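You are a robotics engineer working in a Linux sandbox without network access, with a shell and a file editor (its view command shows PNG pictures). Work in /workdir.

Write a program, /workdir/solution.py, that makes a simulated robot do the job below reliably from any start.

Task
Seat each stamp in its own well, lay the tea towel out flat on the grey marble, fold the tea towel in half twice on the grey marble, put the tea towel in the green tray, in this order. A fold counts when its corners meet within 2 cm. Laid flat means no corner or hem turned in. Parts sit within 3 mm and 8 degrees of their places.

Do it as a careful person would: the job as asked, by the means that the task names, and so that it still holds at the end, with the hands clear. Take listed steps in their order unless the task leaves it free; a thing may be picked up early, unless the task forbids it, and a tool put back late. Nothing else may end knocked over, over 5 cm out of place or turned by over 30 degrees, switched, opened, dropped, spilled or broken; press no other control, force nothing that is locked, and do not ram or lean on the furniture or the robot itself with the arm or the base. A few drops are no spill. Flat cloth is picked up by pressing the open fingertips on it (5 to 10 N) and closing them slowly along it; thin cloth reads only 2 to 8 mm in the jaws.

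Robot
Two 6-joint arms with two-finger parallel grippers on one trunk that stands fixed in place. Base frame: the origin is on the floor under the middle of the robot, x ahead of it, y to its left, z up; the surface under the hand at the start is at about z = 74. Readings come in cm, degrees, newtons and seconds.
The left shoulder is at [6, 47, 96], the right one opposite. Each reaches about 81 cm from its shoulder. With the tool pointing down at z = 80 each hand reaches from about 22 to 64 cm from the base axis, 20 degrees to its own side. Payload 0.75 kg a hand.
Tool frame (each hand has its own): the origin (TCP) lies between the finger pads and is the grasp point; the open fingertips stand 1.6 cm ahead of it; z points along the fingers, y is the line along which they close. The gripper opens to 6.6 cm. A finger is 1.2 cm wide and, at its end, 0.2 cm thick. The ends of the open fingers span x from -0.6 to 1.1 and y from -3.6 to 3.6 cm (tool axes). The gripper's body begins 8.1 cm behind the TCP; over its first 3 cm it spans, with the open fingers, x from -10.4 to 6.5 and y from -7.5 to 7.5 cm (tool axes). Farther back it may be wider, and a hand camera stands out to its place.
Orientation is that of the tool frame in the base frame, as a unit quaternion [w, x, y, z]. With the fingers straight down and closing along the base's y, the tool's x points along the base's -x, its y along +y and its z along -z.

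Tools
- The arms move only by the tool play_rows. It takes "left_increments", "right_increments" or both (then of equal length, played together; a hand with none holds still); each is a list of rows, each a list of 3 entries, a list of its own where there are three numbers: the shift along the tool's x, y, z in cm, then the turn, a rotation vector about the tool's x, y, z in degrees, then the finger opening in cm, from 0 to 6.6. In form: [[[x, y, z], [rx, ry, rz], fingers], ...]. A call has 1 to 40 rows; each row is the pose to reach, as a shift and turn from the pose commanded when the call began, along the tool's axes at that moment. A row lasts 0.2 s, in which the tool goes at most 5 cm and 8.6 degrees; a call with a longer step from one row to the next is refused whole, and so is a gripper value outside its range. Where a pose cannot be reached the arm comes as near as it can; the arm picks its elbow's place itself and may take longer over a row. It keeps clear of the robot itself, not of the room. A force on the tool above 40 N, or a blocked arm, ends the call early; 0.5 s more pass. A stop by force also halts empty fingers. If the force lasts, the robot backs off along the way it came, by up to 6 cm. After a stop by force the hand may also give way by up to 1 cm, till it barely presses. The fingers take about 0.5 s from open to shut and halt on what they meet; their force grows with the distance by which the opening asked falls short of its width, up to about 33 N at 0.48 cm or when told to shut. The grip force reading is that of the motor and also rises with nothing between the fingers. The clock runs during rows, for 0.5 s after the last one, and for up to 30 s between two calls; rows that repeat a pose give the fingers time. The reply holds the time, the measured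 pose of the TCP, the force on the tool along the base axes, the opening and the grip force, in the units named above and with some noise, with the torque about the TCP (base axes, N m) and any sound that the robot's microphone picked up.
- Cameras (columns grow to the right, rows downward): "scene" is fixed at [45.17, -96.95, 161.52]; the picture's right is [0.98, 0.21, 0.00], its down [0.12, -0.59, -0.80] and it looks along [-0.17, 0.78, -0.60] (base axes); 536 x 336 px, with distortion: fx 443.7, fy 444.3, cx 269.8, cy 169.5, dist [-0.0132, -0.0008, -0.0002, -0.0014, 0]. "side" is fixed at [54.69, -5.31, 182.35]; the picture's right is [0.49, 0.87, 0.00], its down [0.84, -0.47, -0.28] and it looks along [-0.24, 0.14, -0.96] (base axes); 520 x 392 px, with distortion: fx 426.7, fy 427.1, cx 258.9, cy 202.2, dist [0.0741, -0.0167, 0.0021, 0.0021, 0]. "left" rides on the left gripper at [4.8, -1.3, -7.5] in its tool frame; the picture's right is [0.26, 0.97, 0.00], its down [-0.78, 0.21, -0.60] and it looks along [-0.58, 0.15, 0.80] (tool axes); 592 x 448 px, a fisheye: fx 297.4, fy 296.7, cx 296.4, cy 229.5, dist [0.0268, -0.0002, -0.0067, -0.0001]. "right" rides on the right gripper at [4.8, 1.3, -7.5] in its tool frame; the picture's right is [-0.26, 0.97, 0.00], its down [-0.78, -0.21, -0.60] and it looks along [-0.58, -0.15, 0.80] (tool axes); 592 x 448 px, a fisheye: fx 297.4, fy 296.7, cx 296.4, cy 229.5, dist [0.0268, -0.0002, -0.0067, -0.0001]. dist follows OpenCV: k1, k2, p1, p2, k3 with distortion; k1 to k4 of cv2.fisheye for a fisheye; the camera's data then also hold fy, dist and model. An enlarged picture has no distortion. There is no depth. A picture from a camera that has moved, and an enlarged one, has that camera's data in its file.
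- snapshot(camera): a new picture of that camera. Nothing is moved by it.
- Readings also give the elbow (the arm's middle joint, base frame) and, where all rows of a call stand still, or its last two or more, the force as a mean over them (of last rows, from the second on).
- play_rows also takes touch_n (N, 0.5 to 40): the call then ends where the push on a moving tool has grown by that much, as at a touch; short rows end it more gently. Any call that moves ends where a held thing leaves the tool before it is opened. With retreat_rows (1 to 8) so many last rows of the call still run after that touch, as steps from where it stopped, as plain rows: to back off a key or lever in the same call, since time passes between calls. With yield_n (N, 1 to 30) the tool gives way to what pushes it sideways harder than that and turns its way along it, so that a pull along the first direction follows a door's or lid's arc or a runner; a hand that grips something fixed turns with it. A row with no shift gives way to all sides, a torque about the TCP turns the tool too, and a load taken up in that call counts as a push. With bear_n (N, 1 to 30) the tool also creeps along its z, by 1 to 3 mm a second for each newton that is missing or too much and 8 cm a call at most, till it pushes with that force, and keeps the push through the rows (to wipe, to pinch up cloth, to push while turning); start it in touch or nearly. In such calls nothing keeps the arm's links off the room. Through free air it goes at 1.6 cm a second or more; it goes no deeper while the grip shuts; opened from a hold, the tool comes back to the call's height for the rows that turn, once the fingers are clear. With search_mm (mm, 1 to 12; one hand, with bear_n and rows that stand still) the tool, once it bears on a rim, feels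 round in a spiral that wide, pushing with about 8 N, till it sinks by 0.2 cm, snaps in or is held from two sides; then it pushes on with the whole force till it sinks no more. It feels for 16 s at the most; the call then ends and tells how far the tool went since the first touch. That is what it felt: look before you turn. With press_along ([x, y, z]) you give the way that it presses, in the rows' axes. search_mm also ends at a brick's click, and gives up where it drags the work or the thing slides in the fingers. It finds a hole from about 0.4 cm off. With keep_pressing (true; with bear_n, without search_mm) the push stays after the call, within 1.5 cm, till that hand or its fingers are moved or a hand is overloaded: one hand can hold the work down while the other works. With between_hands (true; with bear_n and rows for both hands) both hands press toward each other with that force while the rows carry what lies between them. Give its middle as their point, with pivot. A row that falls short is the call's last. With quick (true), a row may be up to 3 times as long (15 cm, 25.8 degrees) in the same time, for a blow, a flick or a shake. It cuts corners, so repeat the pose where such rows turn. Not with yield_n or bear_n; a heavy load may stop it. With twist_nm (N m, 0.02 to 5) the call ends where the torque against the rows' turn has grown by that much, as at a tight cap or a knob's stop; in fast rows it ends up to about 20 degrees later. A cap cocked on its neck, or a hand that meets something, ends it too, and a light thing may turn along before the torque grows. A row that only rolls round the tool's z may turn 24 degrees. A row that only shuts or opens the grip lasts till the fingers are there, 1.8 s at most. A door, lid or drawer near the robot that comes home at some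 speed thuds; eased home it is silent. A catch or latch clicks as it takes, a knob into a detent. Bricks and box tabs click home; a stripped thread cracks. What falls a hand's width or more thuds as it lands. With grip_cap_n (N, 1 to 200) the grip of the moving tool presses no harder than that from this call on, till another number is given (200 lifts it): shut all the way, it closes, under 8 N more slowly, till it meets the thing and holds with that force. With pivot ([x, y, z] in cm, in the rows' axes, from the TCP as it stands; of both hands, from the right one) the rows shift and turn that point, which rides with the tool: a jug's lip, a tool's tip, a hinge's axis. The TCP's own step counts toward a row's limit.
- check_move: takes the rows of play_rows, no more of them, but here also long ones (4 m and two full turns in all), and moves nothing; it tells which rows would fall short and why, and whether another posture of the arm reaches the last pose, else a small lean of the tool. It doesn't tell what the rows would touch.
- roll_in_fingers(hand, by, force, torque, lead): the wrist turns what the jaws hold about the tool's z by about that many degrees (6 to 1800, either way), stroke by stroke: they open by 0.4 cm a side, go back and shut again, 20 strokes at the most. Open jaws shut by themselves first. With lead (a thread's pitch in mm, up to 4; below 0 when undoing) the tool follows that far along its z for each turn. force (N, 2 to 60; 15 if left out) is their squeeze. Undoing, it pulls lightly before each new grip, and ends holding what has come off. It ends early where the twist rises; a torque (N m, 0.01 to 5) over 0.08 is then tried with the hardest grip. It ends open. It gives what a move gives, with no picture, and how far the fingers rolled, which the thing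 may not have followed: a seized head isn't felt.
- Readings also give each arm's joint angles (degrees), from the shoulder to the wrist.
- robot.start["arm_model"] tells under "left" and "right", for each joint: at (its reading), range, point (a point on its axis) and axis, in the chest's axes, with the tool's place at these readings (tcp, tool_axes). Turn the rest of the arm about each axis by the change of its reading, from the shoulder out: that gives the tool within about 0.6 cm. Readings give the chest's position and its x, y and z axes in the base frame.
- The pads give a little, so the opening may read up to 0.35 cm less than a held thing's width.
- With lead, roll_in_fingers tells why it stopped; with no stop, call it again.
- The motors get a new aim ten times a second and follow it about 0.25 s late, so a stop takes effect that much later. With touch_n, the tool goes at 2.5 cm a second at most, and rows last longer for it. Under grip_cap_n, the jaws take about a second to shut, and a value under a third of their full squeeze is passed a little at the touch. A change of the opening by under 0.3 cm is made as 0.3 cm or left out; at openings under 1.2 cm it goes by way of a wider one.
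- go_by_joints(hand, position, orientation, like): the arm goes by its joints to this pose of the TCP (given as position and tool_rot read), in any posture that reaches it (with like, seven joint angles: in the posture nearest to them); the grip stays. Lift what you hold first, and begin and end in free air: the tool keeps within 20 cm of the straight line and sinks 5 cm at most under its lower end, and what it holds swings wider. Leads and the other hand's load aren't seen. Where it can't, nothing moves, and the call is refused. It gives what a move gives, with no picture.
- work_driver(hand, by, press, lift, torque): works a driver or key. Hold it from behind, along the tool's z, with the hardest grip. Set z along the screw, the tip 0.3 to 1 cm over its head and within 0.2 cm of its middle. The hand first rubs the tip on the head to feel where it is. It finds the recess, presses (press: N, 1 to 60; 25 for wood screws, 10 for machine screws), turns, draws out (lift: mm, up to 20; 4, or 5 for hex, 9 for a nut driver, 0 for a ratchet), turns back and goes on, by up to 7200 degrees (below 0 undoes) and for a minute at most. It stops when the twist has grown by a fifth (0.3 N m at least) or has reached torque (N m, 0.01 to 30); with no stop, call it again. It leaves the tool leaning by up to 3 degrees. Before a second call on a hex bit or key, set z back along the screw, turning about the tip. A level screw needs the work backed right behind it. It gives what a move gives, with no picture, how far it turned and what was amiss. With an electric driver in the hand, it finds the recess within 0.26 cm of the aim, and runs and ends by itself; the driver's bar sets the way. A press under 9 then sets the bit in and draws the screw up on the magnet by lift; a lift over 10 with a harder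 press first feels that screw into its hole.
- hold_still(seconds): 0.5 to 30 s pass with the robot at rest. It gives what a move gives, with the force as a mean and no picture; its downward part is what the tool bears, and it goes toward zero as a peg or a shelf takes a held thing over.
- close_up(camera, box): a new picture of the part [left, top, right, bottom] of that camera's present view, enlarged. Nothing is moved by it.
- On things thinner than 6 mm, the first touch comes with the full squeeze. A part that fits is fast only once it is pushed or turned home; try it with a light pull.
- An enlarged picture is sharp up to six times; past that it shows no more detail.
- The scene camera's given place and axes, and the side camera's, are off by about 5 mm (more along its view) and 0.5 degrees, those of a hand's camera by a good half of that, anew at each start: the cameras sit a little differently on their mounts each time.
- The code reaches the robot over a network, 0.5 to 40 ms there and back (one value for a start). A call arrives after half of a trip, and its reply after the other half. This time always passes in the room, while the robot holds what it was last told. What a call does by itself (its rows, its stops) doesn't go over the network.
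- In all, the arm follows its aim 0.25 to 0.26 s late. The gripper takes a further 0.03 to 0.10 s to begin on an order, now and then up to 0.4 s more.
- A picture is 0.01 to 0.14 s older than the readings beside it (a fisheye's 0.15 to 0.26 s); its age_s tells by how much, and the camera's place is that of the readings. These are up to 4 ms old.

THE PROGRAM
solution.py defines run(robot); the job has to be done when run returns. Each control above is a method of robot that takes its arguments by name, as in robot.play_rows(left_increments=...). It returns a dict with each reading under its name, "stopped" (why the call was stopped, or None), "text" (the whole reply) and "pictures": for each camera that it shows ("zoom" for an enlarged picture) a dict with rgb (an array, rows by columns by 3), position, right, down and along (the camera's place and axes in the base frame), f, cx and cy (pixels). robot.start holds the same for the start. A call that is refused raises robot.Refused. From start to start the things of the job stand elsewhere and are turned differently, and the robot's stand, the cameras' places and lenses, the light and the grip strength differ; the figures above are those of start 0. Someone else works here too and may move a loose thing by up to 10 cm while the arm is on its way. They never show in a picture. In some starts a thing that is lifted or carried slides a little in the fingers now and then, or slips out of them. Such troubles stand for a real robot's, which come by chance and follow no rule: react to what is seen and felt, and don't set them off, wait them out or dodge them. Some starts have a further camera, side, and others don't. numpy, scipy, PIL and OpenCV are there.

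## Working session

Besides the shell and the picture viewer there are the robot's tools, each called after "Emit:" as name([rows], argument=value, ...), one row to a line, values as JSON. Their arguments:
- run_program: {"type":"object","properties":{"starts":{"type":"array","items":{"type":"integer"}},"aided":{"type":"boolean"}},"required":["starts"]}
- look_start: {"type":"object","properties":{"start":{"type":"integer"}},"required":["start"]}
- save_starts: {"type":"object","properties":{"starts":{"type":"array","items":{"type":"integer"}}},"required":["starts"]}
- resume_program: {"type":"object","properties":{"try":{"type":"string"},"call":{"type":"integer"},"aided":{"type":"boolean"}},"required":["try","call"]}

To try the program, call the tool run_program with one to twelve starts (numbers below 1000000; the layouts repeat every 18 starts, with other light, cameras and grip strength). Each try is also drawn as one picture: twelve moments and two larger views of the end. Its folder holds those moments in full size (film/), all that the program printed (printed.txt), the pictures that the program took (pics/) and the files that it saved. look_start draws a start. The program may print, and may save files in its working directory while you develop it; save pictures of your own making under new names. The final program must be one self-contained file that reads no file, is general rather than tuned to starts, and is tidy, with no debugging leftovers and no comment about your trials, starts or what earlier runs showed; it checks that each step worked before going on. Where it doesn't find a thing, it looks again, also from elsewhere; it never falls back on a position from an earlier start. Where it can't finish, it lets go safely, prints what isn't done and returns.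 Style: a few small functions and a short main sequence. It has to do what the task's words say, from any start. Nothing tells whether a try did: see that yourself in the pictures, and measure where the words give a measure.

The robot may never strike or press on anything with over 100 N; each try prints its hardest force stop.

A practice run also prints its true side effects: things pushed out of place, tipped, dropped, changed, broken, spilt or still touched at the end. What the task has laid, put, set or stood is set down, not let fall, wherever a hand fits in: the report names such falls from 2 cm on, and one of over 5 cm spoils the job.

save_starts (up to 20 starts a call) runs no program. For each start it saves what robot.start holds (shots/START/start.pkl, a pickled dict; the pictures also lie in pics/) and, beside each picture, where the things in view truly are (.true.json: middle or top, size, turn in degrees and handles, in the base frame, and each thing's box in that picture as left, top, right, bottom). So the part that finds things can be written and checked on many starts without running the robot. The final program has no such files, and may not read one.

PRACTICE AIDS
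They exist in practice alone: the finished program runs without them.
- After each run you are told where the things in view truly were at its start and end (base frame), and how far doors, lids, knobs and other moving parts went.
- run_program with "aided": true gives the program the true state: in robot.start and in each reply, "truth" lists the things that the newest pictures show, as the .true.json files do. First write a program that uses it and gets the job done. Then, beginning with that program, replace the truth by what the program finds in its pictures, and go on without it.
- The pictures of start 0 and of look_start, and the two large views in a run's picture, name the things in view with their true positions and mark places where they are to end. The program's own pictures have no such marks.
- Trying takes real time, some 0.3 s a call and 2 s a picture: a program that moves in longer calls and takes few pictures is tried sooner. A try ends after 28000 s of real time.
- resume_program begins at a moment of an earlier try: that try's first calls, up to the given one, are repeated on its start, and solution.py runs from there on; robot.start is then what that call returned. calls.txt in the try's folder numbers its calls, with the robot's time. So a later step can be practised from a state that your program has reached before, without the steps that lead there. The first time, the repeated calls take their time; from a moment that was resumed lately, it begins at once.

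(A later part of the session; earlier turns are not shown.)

```bash
cd /workdir; cat dev/src/a_core.py
```

```text
"""Seat the biscuit stamps, then spread, fold and put away the tea towel.

Lengths are in cm, angles in degrees, and places in the robot's base frame.
"""
import itertools
from collections import namedtuple

import cv2
import numpy as np
from scipy import ndimage
from scipy.optimize import least_squares, minimize
from scipy.spatial.transform import Rotation as Rot

TABLE = 74.0
HANDS = ("left", "right")
OTHER = {"left": "right", "right": "left"}
SIGN = {"left": -1, "right": 1}
SHOULDER = {"left": np.array([6.0, 47, 96]), "right": np.array([6.0, -47, 96])}
UPPER_ARM, FOREARM, HAND, CRANK = 30.58, 30.0, 19.97, 11.25
LIMITS = np.array([[-175, 175], [-104, 70], [CRANK + 26, 178], [-175, 175], [-105, 126], [-175, 175]])
FINGERTIP = 1.65
OPEN = 6.6


class Trouble(Exception):
    """A step did not work out."""


# ---------------------------------------------------------------- geometry

def vec(*values):
    return np.array(values, float)


def unit(v):
    return np.asarray(v, float) / max(np.linalg.norm(v), 1e-9)


def norm(v):
    return np.linalg.norm(v, axis=-1)


def wrap(angle, period=360):
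    return (angle + period / 2) % period - period / 2


def bearing(v):
    return np.degrees(np.arctan2(v[1], v[0]))


def way(angle):
    return vec(np.cos(np.radians(angle)), np.sin(np.radians(angle)))


def at(point, z):
    return vec(point[0], point[1], z)


def rz(angle):
    return Rot.from_rotvec([0, 0, np.radians(angle)])


def ry(angle):
    return Rot.from_rotvec([0, np.radians(angle), 0])


def tool(yaw, lean=0, toward=None):
    """Fingers down with the camera looking along yaw, then tipped by lean to point toward a bearing."""
    toward = yaw if toward is None else toward
    return rz(toward) * ry(-lean) * rz(yaw - toward) * ry(180)


def heading(hand, point):
    return bearing(np.asarray(point)[:2] - SHOULDER[hand][:2])


def forward(hand, q):
    """Pose of the tool for six joint angles."""
    s = SIGN[hand]
    base = rz(s * q[0])
    fore = base * ry(q[1] + q[2])
    turn = fore * rz(s * q[3]) * ry(q[4]) * rz(s * q[5])
    elbow = SHOULDER[hand] + (base * ry(q[1] + CRANK)).apply([0, 0, UPPER_ARM])
    return elbow + fore.apply([0, 0, FOREARM]) + turn.apply([0, 0, HAND]), turn


def inverse(hand, point, turn, near=None):
    """Joint angles for a pose of the tool, with the wrist as near to a given posture as it can be."""
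    s = SIGN[hand]
    wrist = point - turn.apply([0, 0, HAND]) - SHOULDER[hand]
    span, swing = norm(wrist), bearing(wrist)
    tip = np.degrees(np.arctan2(norm(wrist[:2]), wrist[2]))
    inner, outer = (np.degrees(np.arccos(np.clip((a * a + span * span - b * b) / (2 * a * span), -1, 1)))
                    for a, b in ((UPPER_ARM, FOREARM), (FOREARM, UPPER_ARM)))
    rest = (rz(swing) * ry(tip + outer)).inv() * turn
    along = rest.apply([0, 0, 1])
    roll, bend = bearing(along), np.degrees(np.arccos(np.clip(along[2], -1, 1)))
    postures = []
    for r, b in ((roll, bend), (wrap(roll + 180), -bend)):
        spin = bearing(((rz(r) * ry(b)).inv() * rest).apply([1, 0, 0]))
        postures.append(vec(s * swing, tip - inner - CRANK, inner + outer + CRANK, s * r, b, s * spin))
    return min(postures, key=lambda q: abs(q[3]) if near is None else np.abs(q - near)[3:].sum())


def room(hand, point, turn):
    """How many degrees the tightest joint has left at this pose."""
    q = inverse(hand, point, turn)
    return min((q - LIMITS[:, 0]).min(), (LIMITS[:, 1] - q).min())


def upright(hand, point, yaw=None, least=0):
    """The most upright turn of the tool with which the hand reaches the point."""
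    toward = heading(hand, point)
    turns = [tool(toward if yaw is None else yaw, lean, toward) for lean in np.arange(least, 120, 2)]
    return next((turn for turn in turns if room(hand, point, turn) >= 5), turns[0])


def droop(q, sense):
    """How far short of their commands friction and weight leave joints that last moved in this sense."""
    levers = np.sin(np.radians([q[1] + CRANK, q[1] + q[2], q[1] + q[2] + q[4]]))
    rising = vec(-0.16, 0.7 * levers[0] - 0.2, -0.15, -0.06, -0.15, -0.22)
    falling = vec(0.16, 0.25 + levers @ [1.65, 1.2, 0.3], 0.75, 0.06, 0.3, 0.22)
    return (rising + falling + sense * (rising - falling)) / 2


# ---------------------------------------------------------------- the robot

class Arms:
    """The robot, driven by the true poses of its tools rather than by the motors' readings."""

    def __init__(self, robot):
        self.robot, self.read = robot, dict(robot.start)
        self.error = {h: np.zeros(12) for h in HANDS}
        self.grip = {h: OPEN for h in HANDS}
        self.sense = {h: np.zeros(6) for h in HANDS}
        self.sent, self.aim, self.moving = {}, {}, False
        for hand in HANDS:
            self.forget_aim(hand)

    def motor_pose(self, hand):
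        w, x, y, z = self.read[hand + "_tool_rot"]
        return vec(*self.read[hand + "_position"]), Rot.from_quat([x, y, z, w])

    def motor_joints(self, hand):
        return inverse(hand, *self.motor_pose(hand), np.delete(self.read[hand + "_joint angles"], 2))

    def joints(self, hand):
        return self.motor_joints(hand) + self.error[hand][:6]

    def pose(self, hand):
        return forward(hand, self.joints(hand))

    def goal(self, hand):
        return forward(hand, self.aim[hand])

    def gap(self, hand):
        return self.read[hand + "_finger_gap"]

    def forget_aim(self, hand):
        """The robot has dropped its command for the place where the hand now is."""
        self.sent[hand], self.aim[hand] = self.motor_joints(hand), self.joints(hand)

    def recover_aim(self, hand):
        """Tell the robot's present command from where the hand hangs after a move through free air."""
        self.aim[hand] = self.joints(hand)
        self.sent[hand] = self.motor_joints(hand) - droop(self.aim[hand], self.sense[hand])

    def call(self, control, **arguments):
        reply = getattr(self.robot, control)(**arguments)
        self.read.update(reply)
        self.moving = control != "hold_still"
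        return reply

    def wait(self, seconds=0.5):
        self.call("hold_still", seconds=seconds)

    def command(self, hand, q, before):
        """Motor angles that bring the joints from before to q."""
        change = q - before
        self.sense[hand] = np.where(np.abs(change) > 0.02, np.sign(change), self.sense[hand])
        return q - self.error[hand][:6] - droop(q, self.sense[hand])

    def send(self, rows, **options):
        """Play rows of motor angles and opening. False if the robot stopped early."""
        table = {h: np.vstack([np.r_[self.sent[h], self.grip[h]], rows[h]]) for h in rows}
        parts = 1
        for hand, t in table.items():
            poses = [forward(hand, q) for q in t]
            steps = [max(norm(b[0] - a[0]) / 4.4, np.degrees((a[1].inv() * b[1]).magnitude()) / 7.6) for a, b in zip(poses, poses[1:])]
            parts = np.maximum(parts, np.maximum(steps, np.abs(np.diff(t, axis=0)).max(1) / 15))
        ticks = np.r_[0, np.cumsum(np.ceil(parts))]
        for first in np.arange(0, ticks[-1], 40):
            now = np.arange(first + 1, min(first + 40, ticks[-1]) + 1)
            increments = {}
            for hand, t in table.items():
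                origin, axes = forward(hand, self.sent[hand])
                increments[hand + "_increments"] = played = []
                for row in np.transpose([np.interp(now, ticks, column) for column in t.T]):
                    point, turn = forward(hand, row)
                    played.append([axes.inv().apply(point - origin).tolist(),
                                   np.degrees((axes.inv() * turn).as_rotvec()).tolist(), float(np.clip(row[6], 0, OPEN))])
                self.sent[hand], self.grip[hand] = row[:6], row[6]
            reply = self.call("play_rows", **increments, **options)
            cut = bool(reply["stopped"]) or "out of reach" in reply["text"]
            if cut or "bear_n" in options:
                for hand in rows:
                    self.forget_aim(hand)
            if cut:
                return False
        return True

    def follow(self, paths, step=2.5, **options):
        """Take the hands together along straight lines through (point, turn, opening); None keeps a value."""
        last = {h: (*self.goal(h), self.grip[h]) for h in paths}
        rows = {h: [] for h in paths}
        for stage in zip(*paths.values()):
            ends = {h: [old if new is None else new for new, old in zip(stop, last[h])] for h, stop in zip(paths, stage)}
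            swings = {h: (last[h][1].inv() * ends[h][1]).as_rotvec() for h in paths}
            count = int(np.ceil(max(max(norm(ends[h][0] - last[h][0]) / step, np.degrees(norm(swings[h])) / 7, 0.5)
                                    for h in paths)))
            for hand, share in itertools.product(paths, np.arange(1, count + 1) / count):
                (p0, turn, g0), (p1, _, g1) = last[hand], ends[hand]
                q = inverse(hand, p0 + share * (p1 - p0), turn * Rot.from_rotvec(share * swings[hand]), self.aim[hand])
                rows[hand].append(np.r_[self.command(hand, q, self.aim[hand]), g0 + share * (g1 - g0)])
                self.aim[hand] = q
            last = ends
        return self.send(rows, **options)

    def move(self, hand, point=None, turn=None, grip=None, **options):
        return self.follow({hand: [(point, turn, grip)]}, **options)

    def shift(self, hand, by, **options):
        return self.move(hand, self.goal(hand)[0] + by, **options)

    def fingers(self, hand, *openings, **options):
        return self.send({hand: [np.r_[self.sent[hand], g] for g in openings]}, **options)

    def jump(self, hand, point, turn):
        """Go through free air by the joints, which also changes the arm's posture where needed."""
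        q = inverse(hand, point, turn)
        motors = self.command(hand, q, self.joints(hand))
        position, axes = forward(hand, motors)
        try:
            reply = self.call("go_by_joints", hand=hand, position=position.tolist(),
                              orientation=np.roll(axes.as_quat(), 1).tolist(), like=np.insert(motors, 2, 0).tolist())
        except self.robot.Refused:
            return self.move(hand, point, turn)
        self.sent[hand], self.aim[hand] = motors, q
        if reply["stopped"]:
            self.forget_aim(hand)
        return not reply["stopped"]

    def sink(self, hand, point, give=0.55):
        """Go down to a point in stages. False if the hand is held up on the way."""
        start = self.goal(hand)[0]
        stages = max(1, int(np.ceil(norm(point - start) / 1.8)))
        for share in np.arange(1, stages + 1) / stages:
            if not self.move(hand, start + share * (point - start), step=0.7) or self.pose(hand)[0][2] > self.goal(hand)[0][2] + give:
                return False
        return True

    def lower_onto(self, hand, point, turn, within=0.05, tries=3):
        """Come down to a point from just above it, anew and corrected until the hand is really there."""
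        aim, back = point, at(0.6 * way(heading(hand, point) + 135), 1.6)
        for _ in range(tries):
            if not self.follow({hand: [(aim + back, turn, None), (aim + back / 3, None, None), (aim, None, None)]}, step=0.9):
                return False
            miss = point - self.pose(hand)[0]
            if norm(miss * [1, 1, 0.2]) < within:
                break
            aim = aim + 0.8 * miss
        return True

    def park(self, hand):
        point = vec(26, -58 * SIGN[hand], 104)
        self.jump(hand, point, upright(hand, point))

    def look(self, hand, around=None):
        """A picture from a hand's camera, with its true place; enlarged to the given points, if any."""
        if self.moving:
            self.wait()
        if around is None:
            picture = self.robot.snapshot(camera=hand)["pictures"][hand]
        else:
            spots = project(self.camera(hand), around)
            size = vec(*self.robot.start["pictures"][hand]["rgb"].shape[1::-1])
            box = np.r_[np.clip(spots.min(0), 0, size - 40), np.clip(spots.max(0), 40, size)]
            picture = self.robot.close_up(camera=hand, box=box.tolist())["pictures"]["zoom"]
        return corrected(dict(picture, rgb=brightened(picture["rgb"])), hand, self.motor_joints(hand), self.error[hand])

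    def camera(self, hand):
        """Where the hand's camera now is, without taking a picture."""
        first = Arms(self.robot).motor_pose(hand)
        picture = carried(self.robot.start["pictures"][hand], first, self.motor_pose(hand))
        return corrected(picture, hand, self.motor_joints(hand), self.error[hand])


# ---------------------------------------------------------------- cameras

def brightened(rgb):
    """The picture as it is, or smoothed and scaled up if the camera gave it far too little light."""
    level = np.percentile(rgb, 75)
    return rgb if level > 70 else np.uint8(np.minimum(cv2.GaussianBlur(np.float32(rgb), (0, 0), 1) * 160 / max(level, 1), 255))


def carried(camera, old, new):
    """The camera after the frame that it rides on has gone from one pose to another."""
    turn = new[1] * old[1].inv()
    axes = {name: turn.apply(vec(*camera[name])) for name in ("right", "down", "along")}
    return dict(camera, position=new[0] + turn.apply(camera["position"] - old[0]), **axes)


def corrected(camera, hand, q, error):
    """A hand camera's true place, given the errors of the six joints and of its mount."""
    point, turn = forward(hand, q + error[:6])
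    true = point + turn.apply(error[6:9]), turn * Rot.from_rotvec(np.radians(error[9:]))
    return carried(camera, forward(hand, q), true)


def project(camera, points):
    """Pixels at which points show."""
    offset = np.asarray(points, float) - camera["position"]
    x, y, z = (offset @ camera[name] for name in ("right", "down", "along"))
    k = camera.get("dist")
    if camera.get("model") == "fisheye":
        r = np.hypot(x, y) + 1e-9
        t = np.minimum(np.arctan2(r, z), 1.4)
        bent = t * np.polyval([*k[::-1], 1], t * t) / r
        u, v = x * bent, y * bent
    else:
        u, v = x / np.maximum(z, 1e-3), y / np.maximum(z, 1e-3)
        if k is not None:
            r2 = np.minimum(u * u + v * v, 1)
            g = np.polyval([k[4], k[1], k[0], 1], r2)
            u, v = u * g + 2 * k[2] * u * v + k[3] * (r2 + 2 * u * u), v * g + k[2] * (r2 + 2 * v * v) + 2 * k[3] * u * v
    return np.stack([camera["f"] * u + camera["cx"], camera.get("fy", camera["f"]) * v + camera["cy"]], -1)


def grid(low, high, z, scale):
    """Points of a level plane: rows run along x and columns along y, scale to the cm."""
    x, y = np.meshgrid(np.arange(low[0], high[0], 1 / scale), np.arange(low[1], high[1], 1 / scale), indexing="ij")
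    return np.dstack([x, y, np.full_like(x, z)])


def redraw(camera, points):
    """The colours that the picture shows at a grid of points; black outside of it."""
    spots = project(camera, points).astype(np.float32)
    return cv2.remap(np.asarray(camera["rgb"]), spots[..., 0], spots[..., 1], cv2.INTER_LINEAR)


def blueness(rgb):
    return np.log((rgb[..., 2] + 8.0) / (rgb[..., 0] + 8.0))


# ---------------------------------------------------------------- calibration

CALIBRATION_VIEWS = [(32, 4, 93, 0, 0), (42, 10, 94, 85, 0), (50, 5, 96, 0, 30),
                     (44, 9, 90, -85, 10), (36, 12, 101, 40, 0), (46, 0, 92, -40, 20)]


def table_marks(picture):
    """Distinct spots in the grain of the worktop: their places and their looks."""
    centre = picture["position"]
    points = grid(centre - 30, centre + 30, TABLE, 8)
    rgb = redraw(picture, points)
    grey = np.log(rgb.mean(2, dtype=np.float32) + 10)
    grain = np.uint8(np.clip(128 + 700 * (cv2.GaussianBlur(grey, (0, 0), 1) - cv2.GaussianBlur(grey, (0, 0), 10)), 0, 255))
    plain = (rgb.min(2) > 40) & (np.abs(blueness(rgb)) < 0.7) & (norm((points - centre)[..., :2]) < 1.7 * (centre[2] - TABLE))
    sift = cv2.SIFT_create(1500, contrastThreshold=0.015)
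    found = sift.detect(grain, cv2.erode(np.uint8(plain), np.ones((13, 13))))
    marks, looks = sift.compute(grain, [cv2.KeyPoint(*spot, size, 0, 0, octave)
                                        for spot, size, octave in {(m.pt, m.size, m.octave) for m in found}])
    return points[0, 0] + np.reshape([[m.pt[1] / 8, m.pt[0] / 8, 0] for m in marks], (-1, 3)), looks


def same_marks(first, second):
    """Places of the marks that two pictures share."""
    (here, a), (there, b) = first, second
    if min(len(here), len(there)) < 5:
        return here[:0], there[:0]
    unlike = (a * a).sum(1)[:, None] + (b * b).sum(1) - 2 * a @ b.T
    unlike[norm(here[:, None] - there) > 7] = 1e9
    best, two = unlike.argmin(1), np.partition(unlike, 1, axis=1)
    sure = (two[:, 0] < 0.55 * two[:, 1]) & (two[:, 1] < 1e9) & (unlike.argmin(0)[best] == np.arange(len(best)))
    return here[sure], there[best[sure]]


def fit_errors(views):
    """Joint and mount errors of both arms that make all views agree, and how many marks then do."""
    pairs = [(i, j, *same_marks(views[i][3], views[j][3])) for i, j in itertools.combinations(range(len(views)), 2)]
    spread = np.tile([1.5, 1, 1, 4, 2, 4] + [0.3] * 6, 2)

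    def misses(errors):
        seen = [(picture, corrected(picture, hand, q, errors.reshape(2, 12)[HANDS.index(hand)])) for hand, q, picture, _ in views]
        turns = [np.linalg.solve(*([c["right"], c["down"], c["along"]] for c in pair)) for pair in seen]

        def on_table(i, marks):
            rays, eye = (marks - seen[i][0]["position"]) @ turns[i], seen[i][1]["position"]
            return eye[:2] + rays[:, :2] * (TABLE - eye[2]) / rays[:, 2:]
        return np.vstack([on_table(i, a) - on_table(j, b) for i, j, a, b in pairs])

    errors = np.zeros(24)
    for tolerance in (3, 1.5, 0.7, 0.3, 0.15, 0.1, 0.1):
        trust = 1 / np.sqrt(1 + (norm(misses(errors)) / tolerance) ** 2)[:, None]
        errors = least_squares(lambda e: np.r_[(trust * misses(e)).ravel(), 0.3 * e / spread], errors, max_nfev=3).x
    return errors.reshape(2, 12), int((norm(misses(errors)) < 0.25).sum())


def calibrate(arms):
    """Learn how the tools truly stand, from views of the worktop in varied postures."""
    views = []
    arms.park("right")
    for extra in (0, 8):
        for hand in HANDS:
            for x, y, z, spin, lean in CALIBRATION_VIEWS:
                point = vec(x, -SIGN[hand] * (y + extra) + 8, z + extra / 2)
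                arms.jump(hand, point, upright(hand, point, heading(hand, point) + spin, lean))
                picture = arms.look(hand)
                views.append((hand, arms.motor_joints(hand), picture, table_marks(picture)))
            arms.park(hand)
        errors, agreeing = fit_errors(views)
        if agreeing > 300:
            arms.error = dict(zip(HANDS, errors))
            for hand in HANDS:
                arms.aim[hand] = arms.joints(hand)
            return [corrected(picture, hand, q, arms.error[hand]) for hand, q, picture, _ in views]
    raise Trouble("the hand cameras could not be calibrated")
```

```bash
cd /workdir; cat dev/src/d_clothsee.py; cat dev/dbg.py
```

```text
# ---------------------------------------------------------------- seeing marble, tray and towel

MARBLE, TRAY, TRAY_RIM, TRAY_FLOOR = vec(38, 50), vec(27, 20.5), TABLE + 2.2, TABLE + 0.4
LENGTH, WIDTH, BLUE_STRIPE, WHITE_STRIPE = 44.0, 30.2, 3.2, 1.2
WORKTOP = vec(12, -40), vec(72, 80)
SCALE = 6

Corner = namedtuple("Corner", "score place along across sense")


def disc(radius):
    return cv2.getStructuringElement(cv2.MORPH_ELLIPSE, (2 * round(radius * SCALE) + 1,) * 2)


def largest(mask):
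    parts, count = ndimage.label(mask)
    return parts == 1 + np.argmax(np.bincount(parts.ravel(), minlength=2)[1:])


def rectangle(places):
    """Middle, size and bearing of the long side of the smallest rectangle round some places."""
    middle, size, angle = cv2.minAreaRect(np.float32(places[:, :2]))
    return vec(*middle), vec(max(size), min(size)), wrap(angle + 90 * (size[1] > size[0]), 180)


def see_marble(picture):
    """Middle of the marble, as the oblong with the best border of grey against wood, and that border's contrast."""
    points = grid(*WORKTOP, TABLE, SCALE)
    rgb = redraw(picture, points)
    warmth = np.where(rgb.max(2) > 40, np.clip(-blueness(rgb), -0.05, 0.45), 0.15)
    rows, columns = np.int32(MARBLE * SCALE)
    border = np.pad(np.pad(np.zeros((rows - 2 * SCALE, columns - 2 * SCALE)), SCALE, constant_values=-1), SCALE, constant_values=1)
    contrast = cv2.filter2D(warmth, -1, border - border.mean() * np.abs(border) / np.abs(border).mean()) / (border > 0).sum()
    return points[np.unravel_index(contrast.argmax(), contrast.shape)][:2], contrast.max()


def see_tray(picture):
    """Middle, size and bearing of the largest green thing; None if there is none."""
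    points = grid(*WORKTOP, TRAY_RIM, SCALE)
    red, green, blue = np.moveaxis(np.log(cv2.GaussianBlur(redraw(picture, points), (0, 0), 1) + np.float32(8)), 2, 0)
    mask = ndimage.binary_opening((green - red > 0.17) & (green - blue > 0.12 * (green - red)), disc(0.2))
    mask &= largest(cv2.dilate(np.uint8(mask), disc(1.5)))
    return rectangle(points[mask]) if mask.sum() > 60 * SCALE ** 2 else None


class Towel:
    """The towel on the worktop, between two corners of a box, as pictures of equal bands of that box show it."""

    def __init__(self, pictures, low, high, height=TABLE):
        self.points = grid(low, high, height + 0.1, SCALE)
        bands = map(redraw, pictures, np.array_split(self.points, len(pictures)))
        self.rgb = cv2.GaussianBlur(np.vstack(list(bands)), (0, 0), 0.7)
        level = np.log(self.rgb + np.float32(8))
        tint = np.minimum(level[..., 2] - level[..., 0], 3 * (level[..., 2] - level[..., 1]))
        grey = (np.abs(tint) < 0.25) & (self.rgb.min(2) > 40)
        cast, light = (np.median(values[grey]) if grey.any() else 0 for values in (tint, self.rgb.max(2)))
        self.hidden = ndimage.binary_opening((self.rgb.max(2) <= 0.45 * light) & (tint < cast + 0.4), disc(0.4))
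        blue = ndimage.binary_opening((tint > cast + 0.25) & (level[..., 1] > level[..., 0]) & ~self.hidden, disc(0.3))
        self.shape = ndimage.binary_fill_holes(largest(cv2.morphologyEx(np.uint8(blue), cv2.MORPH_CLOSE, disc(1.2))))
        self.blue = blue & self.shape
        self.places = self.points[self.shape][:, :2]
        if len(self.places) < 5 * SCALE ** 2:
            raise Trouble("the towel is not where it was expected")
        self.edge = max(cv2.findContours(np.uint8(self.shape), cv2.RETR_EXTERNAL, cv2.CHAIN_APPROX_NONE)[0], key=len)[:, 0, ::-1]
        self.outline = self.points[tuple(self.edge.T)][:, :2]

    def corners(self):
        """What looks most like corners of its blue part, best first, with the ways along the long and the short side."""
        u, v = np.meshgrid(np.arange(-2.9, 7, 0.4), np.arange(-1.9, 4, 0.4), indexing="ij")
        inside = (u > 0) & (v > 0)
        stripe = inside & (u % (BLUE_STRIPE + WHITE_STRIPE) < BLUE_STRIPE)
        near = np.exp(-np.hypot(u, v) / 4)
        weights = sum(share * part * near / near[part].sum() for share, part in ((1, stripe), (-0.3, inside & ~stripe), (-1.5, ~inside)))
        blue = np.pad(np.float32(self.blue), 9 * SCALE)
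        covered = np.pad(np.float32(self.shape | self.hidden), 9 * SCALE, constant_values=1)
        turns, scores = list(itertools.product(range(0, 360, 6), (90, -90))), []
        for angle, side in turns:
            offsets = np.int32(np.round(SCALE * (u[..., None] * way(angle) + v[..., None] * way(angle + side) + 9)))
            scores.append(sum(image[tuple(np.moveaxis(self.edge[:, None] + offsets[part], 2, 0))] @ weights[part]
                              for image, part in ((blue, inside), (covered, ~inside))))
        scores, places, found = np.array(scores), self.outline, []
        while scores.max() > 0.3:
            turn, spot = np.unravel_index(scores.argmax(), scores.shape)
            found.append(Corner(scores.max(), places[spot], way(turns[turn][0]), way(sum(turns[turn])), turns[turn][1] // 90))
            scores[:, norm(places - places[spot]) < 4] = 0
        return found

    def frame(self, facing=90):
        """Middle and size of the rectangle round its blue part, and the ways along the long and the short side."""
        middle, size, angle = rectangle(self.places)
        angle = wrap(angle - facing, 180) + facing
        return middle, size, way(angle), way(angle - 90)

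    def quadrilateral(self, facing=90):
        """Where straight lines along its four sides meet, in order round it, a long side first."""
        middle, size, along, across = self.frame(facing)
        lines = []
        for out, (reach, half) in zip((along, across, -along, -across), itertools.cycle((size / 2, size[::-1] / 2))):
            side = way(bearing(out) + 90)
            depth, place = (self.outline - middle) @ out, (self.outline - middle) @ side
            near = (depth > max(reach - 4, 0)) & (np.abs(place) < half - 2)
            slope, offset = np.polyfit(place[near], depth[near], 1) if near.sum() > 10 else (0, reach)
            lines.append(np.r_[out - slope * side, offset])
        return np.array([middle + np.linalg.solve([a[:2], b[:2]], [a[2], b[2]]) for a, b in zip(lines, np.roll(lines, -1, 0))])

    def misfit(self, length, width):
        """By how many cm, at worst, it differs from a whole rectangle of this size."""
        tips = self.quadrilateral()
        sides = norm(np.roll(tips, -1, 0) - tips) - [length, width, length, width]
        bulges = [cv2.pointPolygonTest(np.float32(tips), place.tolist(), True) for place in self.outline[::3]]
        return max(np.abs(sides).max() / 1.3, np.abs(bulges).max(), max(norm(self.outline - tip).min() for tip in tips))

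    def colours(self, places):
        rows, columns = np.moveaxis((places - self.points[0, 0, :2]) * SCALE, -1, 0).astype(np.float32)
        return np.log(cv2.remap(self.rgb, columns, rows, cv2.INTER_LINEAR) + np.float32(8))

    def hem_end(self):
        """1 if, lying flat, it has its white hem at the left end, else -1."""
        a, b, c, d = self.quadrilateral()
        unlike = []
        for ends, out in (((a, d), unit(a - b)), ((b, c), unit(b - a))):
            line = np.linspace(*ends, 60)[3:-3, None]
            beyond, stripe = (self.colours(line + np.outer(start + vec(0.4, 0.6, 0.8), out)) for start in (0, -BLUE_STRIPE - WHITE_STRIPE))
            unlike.append(np.abs(beyond - stripe).mean())
        return 1 if unlike[0] < unlike[1] else -1

    def stripe_way(self, point, roughly):
        """The way in which the stripes run within a hand's breadth of a point."""
        smooth = cv2.GaussianBlur(np.float32(self.blue), (0, 0), 2)
        slopes = np.gradient(smooth, axis=0) + 1j * np.gradient(smooth, axis=1)
        near = (norm(self.points[..., :2] - point) < 12) & (cv2.erode(np.uint8(self.shape), disc(1)) > 0)
        angle = np.degrees(np.angle(-(slopes[near] ** 2).sum())) / 2
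        return way(bearing(roughly) + wrap(angle - bearing(roughly), 180))

    def white_stripe(self, point, along):
        """The place on the middle line of the white stripe that is nearest to a point."""
        offsets = self.points[self.blue][:, :2] - point
        phases = offsets[norm(offsets) < 6.6] @ along * 2 * np.pi / (BLUE_STRIPE + WHITE_STRIPE)
        taper = np.cos(norm(offsets[norm(offsets) < 6.6]) / 6.6 * np.pi / 2)
        return point + along * np.angle(-taper @ np.exp(1j * phases)) * (BLUE_STRIPE + WHITE_STRIPE) / (2 * np.pi)

    def end_of(self, point, out):
        """Where a line from a point leaves it."""
        band = self.places[np.abs((self.places - point) @ way(bearing(out) + 90)) < 2.2]
        if len(band) < 5 * SCALE ** 2:
            raise Trouble("the towel is no longer where it was")
        return point + out * np.percentile((band - point) @ out, 99)
"""dev helpers: logging arms, state save/restore for resume"""
import sys,time,pickle,os,glob
sys.path.insert(0,'/workdir/dev')
import main
from main import *
np.set_printoptions(precision=2,suppress=True,linewidth=200)
T0=time.time()
_call=Arms.call
def call(self,control,**k):
    r=_call(self,control,**k)
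    extra=[l for l in r['text'].split('\n') if l and not l.startswith(('time','left_','right_','chest','left joints','right joints','stops so'))]
    if extra: print('   note:',r['time'],control,extra)
    return r
Arms.call=call
def show(a,tag,*hs):
    print(f"[{a.read['time']:.1f}s/{time.time()-T0:.0f}s] {tag}",*[f"{h} at {a.pose(h)[0]} off {a.pose(h)[0]-a.goal(h)[0]} F{a.read[h+'_force']} gap {a.gap(h)} q{a.joints(h).round().astype(int)}" for h in hs])
def thing(src,name):
    for t in (src.read if isinstance(src,Arms) else src).get('truth') or []:
        if t['name']==name: return t
def keep(name,obj): pickle.dump(obj,open(name+'.pkl','wb'))
def load(run,name): return pickle.load(open(glob.glob(f'/workdir/runs/{run}*/{name}.pkl')[0],'rb'))
def quiet():
    sys.stdout=open('log.txt','w',buffering=1)
def draw(pic,solids,pose,spots=None):
    im=np.array(pic['rgb']).copy()
    if spots is not None:
        for u,v in spots.astype(int): im[v,u]=(0,255,255)
    for s in solids:
        c=project(pic,placed(s,pose)); cv2.polylines(im,[np.int32(cv2.convexHull(np.float32(c))*16)],True,(0,0,0),1,cv2.LINE_AA,4)
    return im
NPIC=[0]
def save(tag,im):
    os.makedirs('dbg',exist_ok=True); NPIC[0]+=1; cv2.imwrite(f'dbg/{NPIC[0]:03d}_{tag}.jpg',np.ascontiguousarray(im[...,::-1])); return NPIC[0]
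def short(v):
    if isinstance(v,np.ndarray): return str(v) if v.size<25 else f'array{v.shape}'
    if isinstance(v,(tuple,list)): return '('+', '.join(short(x) for x in v[:8])+')'
    if isinstance(v,Rot): return 'R'
    if isinstance(v,dict): return 'pic' if 'rgb' in v else '{'+', '.join(f'{k}:{short(x)}' for k,x in v.items())+'}'
    if isinstance(v,Arms): return ''
    if isinstance(v,float): return f'{v:.2f}'
    return str(v)
ARMS=[None]
def trace(*names):
    for n in names:
        def wrapf(f,n):
            def g(*a,**k):
                if a and isinstance(a[0],Arms): ARMS[0]=a[0]
                try: r=f(*a,**k)
                except Trouble as e:
                    print(f'[{ARMS[0].read["time"]:.0f}s] {n} raised',e); raise
                A=ARMS[0]
                print(f'[{A.read["time"] if A else 0:.0f}s/{time.time()-T0:.0f}] {n}{short([x for x in a if isinstance(x,str)])} ->',short(r)); return r
            return g
        setattr(main,n,wrapf(getattr(main,n),n))
def watch_fits():
    _fo=main.fit_outline
    def fo(picture,solids,spots,g,f):
        r=_fo(picture,solids,spots,g,f); n=save('fit',draw(picture,solids,r[0],spots)); keep(f'dbg/{n:03d}',(picture,g,f)); print('     fit',n,r[0],round(r[1],2),'moved',r[0]-g[0]); return r
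    main.fit_outline=fo

def watch_moves():
    _lo=Arms.lower_onto
    def lo(s,h,p,R,**k):
        r=_lo(s,h,p,R,**k); print('     lower_onto miss',s.pose(h)[0]-p,s.gap(h)); return r
    Arms.lower_onto=lo
    _ph=main.press_home
    def ph(a,seat,turn):
        r=_ph(a,seat,turn); print('     press_home',r,a.pose('right')[0]-seat,a.read['right_force']); return r
    main.press_home=ph

# ---- checkpoints for resume_program
def ncalls():
    return NC[0]
NC=[0]
class Counting:
    def __init__(s,robot): s._r=robot; s.start=robot.start; s.Refused=robot.Refused
    def __getattr__(s,n):
        f=getattr(s._r,n)
        def g(**k):
            NC[0]+=1; r=f(**k); LAST[0]=r; return r
        return g
LAST=[None]
def checkpoint(a,tag,**extra):
    a.wait(); st={k:v for k,v in a.__dict__.items() if k!='robot'}
    keep('cp_'+tag,dict(state=st,start=a.robot.start,n=NC[0],extra=extra)); print('CHECKPOINT',tag,'call',NC[0],'time',a.read['time'])
def begin(robot):
    """Arms, and the extras of the checkpoint if this is a resumed run"""
    quiet(); r=Counting(robot)
    if robot.start['time']<0.01: a=Arms(r); ARMS[0]=a; return a,None
    for f in sorted(glob.glob('/workdir/runs/*/cp_*.pkl')):
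        c=pickle.load(open(f,'rb')); rd=c['state']['read']
        if abs(rd['time']-robot.start['time'])<0.3 and norm(vec(*rd['left_position'])-robot.start['left_position'])<0.3 and norm(vec(*rd['right_position'])-robot.start['right_position'])<0.3:
            r.start=c['start']; a=Arms(r); a.__dict__.update(c['state']); a.read.update(robot.start); NC[0]=c['n']; ARMS[0]=a; print('resumed',f); return a,dict(c['extra'],tag=f.split('cp_')[1][:-4])
    raise SystemExit('no checkpoint')
def corners(a):
    t=thing(a,'tea towel'); return None if t is None else np.array(t['own_corners'])
def towel(a,tag=''):
    t=thing(a,'tea towel'); print('   towel',tag,*((t['own_corners'],t['lies_open'],'top',t['top_z']) if t else ['unseen']))
def shot(a,tag,pic):
    n=save(tag,pic['rgb']); keep(f'dbg/{n:03d}_{tag}',dict(pic=pic,towel=thing(a,'tea towel'),truth=a.read.get('truth')))
_look=Arms.look
def look(s,*x,**k):
    p=_look(s,*x,**k)
    if LAST[0] and LAST[0].get('truth'): s.read['truth']=LAST[0]['truth']
    return p
Arms.look=look
def draw_towel(T,C=None,true=None):
    im=T.rgb.copy(); px=lambda p:tuple(np.int32((np.asarray(p)[:2]-T.points[0,0,:2])[::-1]*SCALE).tolist())
    cv2.drawContours(im,cv2.findContours(np.uint8(T.shape),cv2.RETR_EXTERNAL,cv2.CHAIN_APPROX_NONE)[0],-1,(255,255,0),1)
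    for s,c,l,w,_ in C or []:
        if s<0.45: continue
        cv2.line(im,px(c),px(c+5*l),(255,0,0),2); cv2.line(im,px(c),px(c+2.5*w),(0,255,0),2); cv2.putText(im,'%d'%(100*s),px(c-2*l-2*w),0,0.45,(0,0,0),1,cv2.LINE_AA)
    for i,c in enumerate([] if true is None else true): cv2.circle(im,px(c),3,(255,0,255),-1)
    return im
def tray(a,tag=''):
    t=thing(a,'green tray'); print('   tray',tag,t and {k:v for k,v in t.items() if k not in('name','box','size')})
def variant(name):
    os.makedirs('/workdir/locks',exist_ok=True)
    for i in range(99):
        try: os.mkdir(f'/workdir/locks/{name}_{i}'); print('VARIANT',i,time.strftime('%H:%M:%S')); return i
        except FileExistsError: pass
def survey_dbg(a,yc,tag):
    a.follow({h:[(None,None,OPEN)] for h in HANDS}); a.park('right')
    area=np.array([[x,yc+y,74] for x in (21,61) for y in (-26,0,26)],float)
    pic=overlook(a,area); shot(a,tag,pic); towel(a); return pic
def P(h,p,yaw=None,g=None): return (p,upright(h,p,yaw),g)
def meet(a):
    c=corners(a); print('   meet 03/12',norm(c[0]-c[3]).round(1),norm(c[1]-c[2]).round(1),'01/23',norm(c[0]-c[1]).round(1),norm(c[2]-c[3]).round(1),'02/13',norm(c[0]-c[2]).round(1),norm(c[1]-c[3]).round(1))
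def pinch2(a,h,spot,turn,width,force=6):
    point = at(spot, TABLE + 0.8) - turn.apply(TIPS)
    a.follow({h: [(point + [0, 0, 4], turn, width), (point, None, None)]}, step=1.5)
    down = turn.inv().apply([0, 0, -1]).tolist()
    a.fingers(h, *[width] * 5, bear_n=force, press_along=down)
    for _ in range(3):
        g=a.gap(h); ok=a.fingers(h, g/2, 0, 0, bear_n=force, press_along=down)
        if ok: break
def TP(h,p,yaw=None,g=None):
    """pose that puts the fingertips at p"""
    R=upright(h,p+[0,0,1.65],yaw); return (p-R.apply(TIPS),R,g)

def watch_cloth():
    """log the towel steps with the truth"""
    def after(name,f):
        g0=getattr(main,name)
        def g(*a,**k):
            A=a[0]
            try: r=g0(*a,**k)
            except Trouble as e: print(f'[{A.read["time"]:.0f}s] {name} raised',e); raise
            print(f'[{A.read["time"]:.0f}s/{time.time()-T0:.0f}] {name}',*[x for x in a if isinstance(x,str)],end=' '); f(A,a,r); return r
        setattr(main,name,g)
    def tw(A):
        t=thing(A,'tea towel'); return 'unseen' if t is None else f"{t['own_corners']} {t['lies_open']} top {t['top_z']}".replace(', ',',')
    def pin(A,a,r):
        h=a[1]; p,R=A.pose(h); tip=p+R.apply(TIPS); c=corners(A)
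        print('spot',a[2].round(1),'miss',(tip-at(a[2],74)).round(1),'lean',round(np.degrees(np.arccos(-R.apply([0,0,1])[2]))),'w',a[4],'gap',A.gap(h),'' if c is None else f'nearest c{norm(c-tip).argmin()} {norm(c-tip).min():.1f}')
    after('pinch',pin)
    after('lift',lambda A,a,r:print(r,[A.gap(h) for h in a[1:]],tw(A)))
    after('stretch',lambda A,a,r:print(round(r,1),[A.gap(h) for h in HANDS],tw(A)))
    after('raise_towel',lambda A,a,r:print(tw(A)))
    after('lay',lambda A,a,r:print(tw(A)))
    after('let_go',lambda A,a,r:print(tw(A)))
    after('take_corner',lambda A,a,r:print(r and (round(r.score,2),r.sense,round(bearing(r.along)))))
    after('find_tray',lambda A,a,r:print(r,(thing(A,'green tray') or {}).get('centre'),(thing(A,'green tray') or {}).get('yaw')))
    def sv(A,a,r):
        print('sides',norm(np.roll(r.quadrilateral(),-1,0)-r.quadrilateral()),'misfit',round(r.misfit(42.8,30.2),2),round(r.misfit(42.8,15.1),2),'hem',r.hem_end(),tw(A))
    after('survey',sv)
    after('see_folded',lambda A,a,r:print('sides',norm(np.roll(r.quadrilateral(),-1,0)-r.quadrilateral()),'misfit',round(r.misfit(max(a[3]),min(a[3])),2),tw(A),corner_gap(A)))
    after('slide_into_reach',lambda A,a,r:print(r,tw(A)))
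    _i=Towel.__init__
    def init(s,pic,low,high,height=TABLE):
        A=ARMS[0]; n=NPIC[0]+1; os.makedirs('dbg',exist_ok=True); keep(f'dbg/{n:03d}',dict(pic=pic,low=low,high=high,height=height,towel=thing(A,'tea towel')))
        try: _i(s,pic,low,high,height)
        except Trouble: save('none',pic[0]['rgb']); raise
        caller=sys._getframe(1).f_code.co_name
        save(caller,draw_towel(s,s.corners() if caller in('survey','take_corner') else None,corners(A)))
    Towel.__init__=init
def corner_gap(a):
    c=corners(a); return None if c is None else f'MAX {norm(c[:,None]-c).max():.1f} 01/23 {norm(c[0]-c[1]):.1f} {norm(c[2]-c[3]):.1f} 03/12 {norm(c[0]-c[3]):.1f} {norm(c[1]-c[2]):.1f}'

def watch_carry():
    g0=main.carry
    def g(a,paths,*x,**k):
        g0(a,paths,*x,**k); t=thing(a,'tea towel'); print('     carried',[(a.pose(h)[0].round(1).tolist(),a.gap(h)) for h in paths],t and str(t['own_corners']).replace(', ',','))
    main.carry=g
def flat_state(a,site,run,n):
    d=pickle.load(open(f'/workdir/runs/{run}/dbg/{n:03d}.pkl','rb')); return Towel(d['pic'],d['low'],d['high'],d['height'])

def st(a,tag): t=thing(a,'tea towel'); print('   ',tag,t and str(t['own_corners']).replace(', ',','),t and t['top_z'],corner_gap(a))
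def leaned(p,yaw,lean,toward): R=tool(yaw,lean,toward); return (p-R.apply(TIPS),R,None)
def tips(a,h): p,R=a.goal(h); return p+R.apply(TIPS)
def watch_sink():
    _s=Arms.sink
    def s(a,h,*x,**k):
        r=_s(a,h,*x,**k); print('     sink miss',(a.pose(h)[0]-a.goal(h)[0]).round(2)); return r
    Arms.sink=s
```

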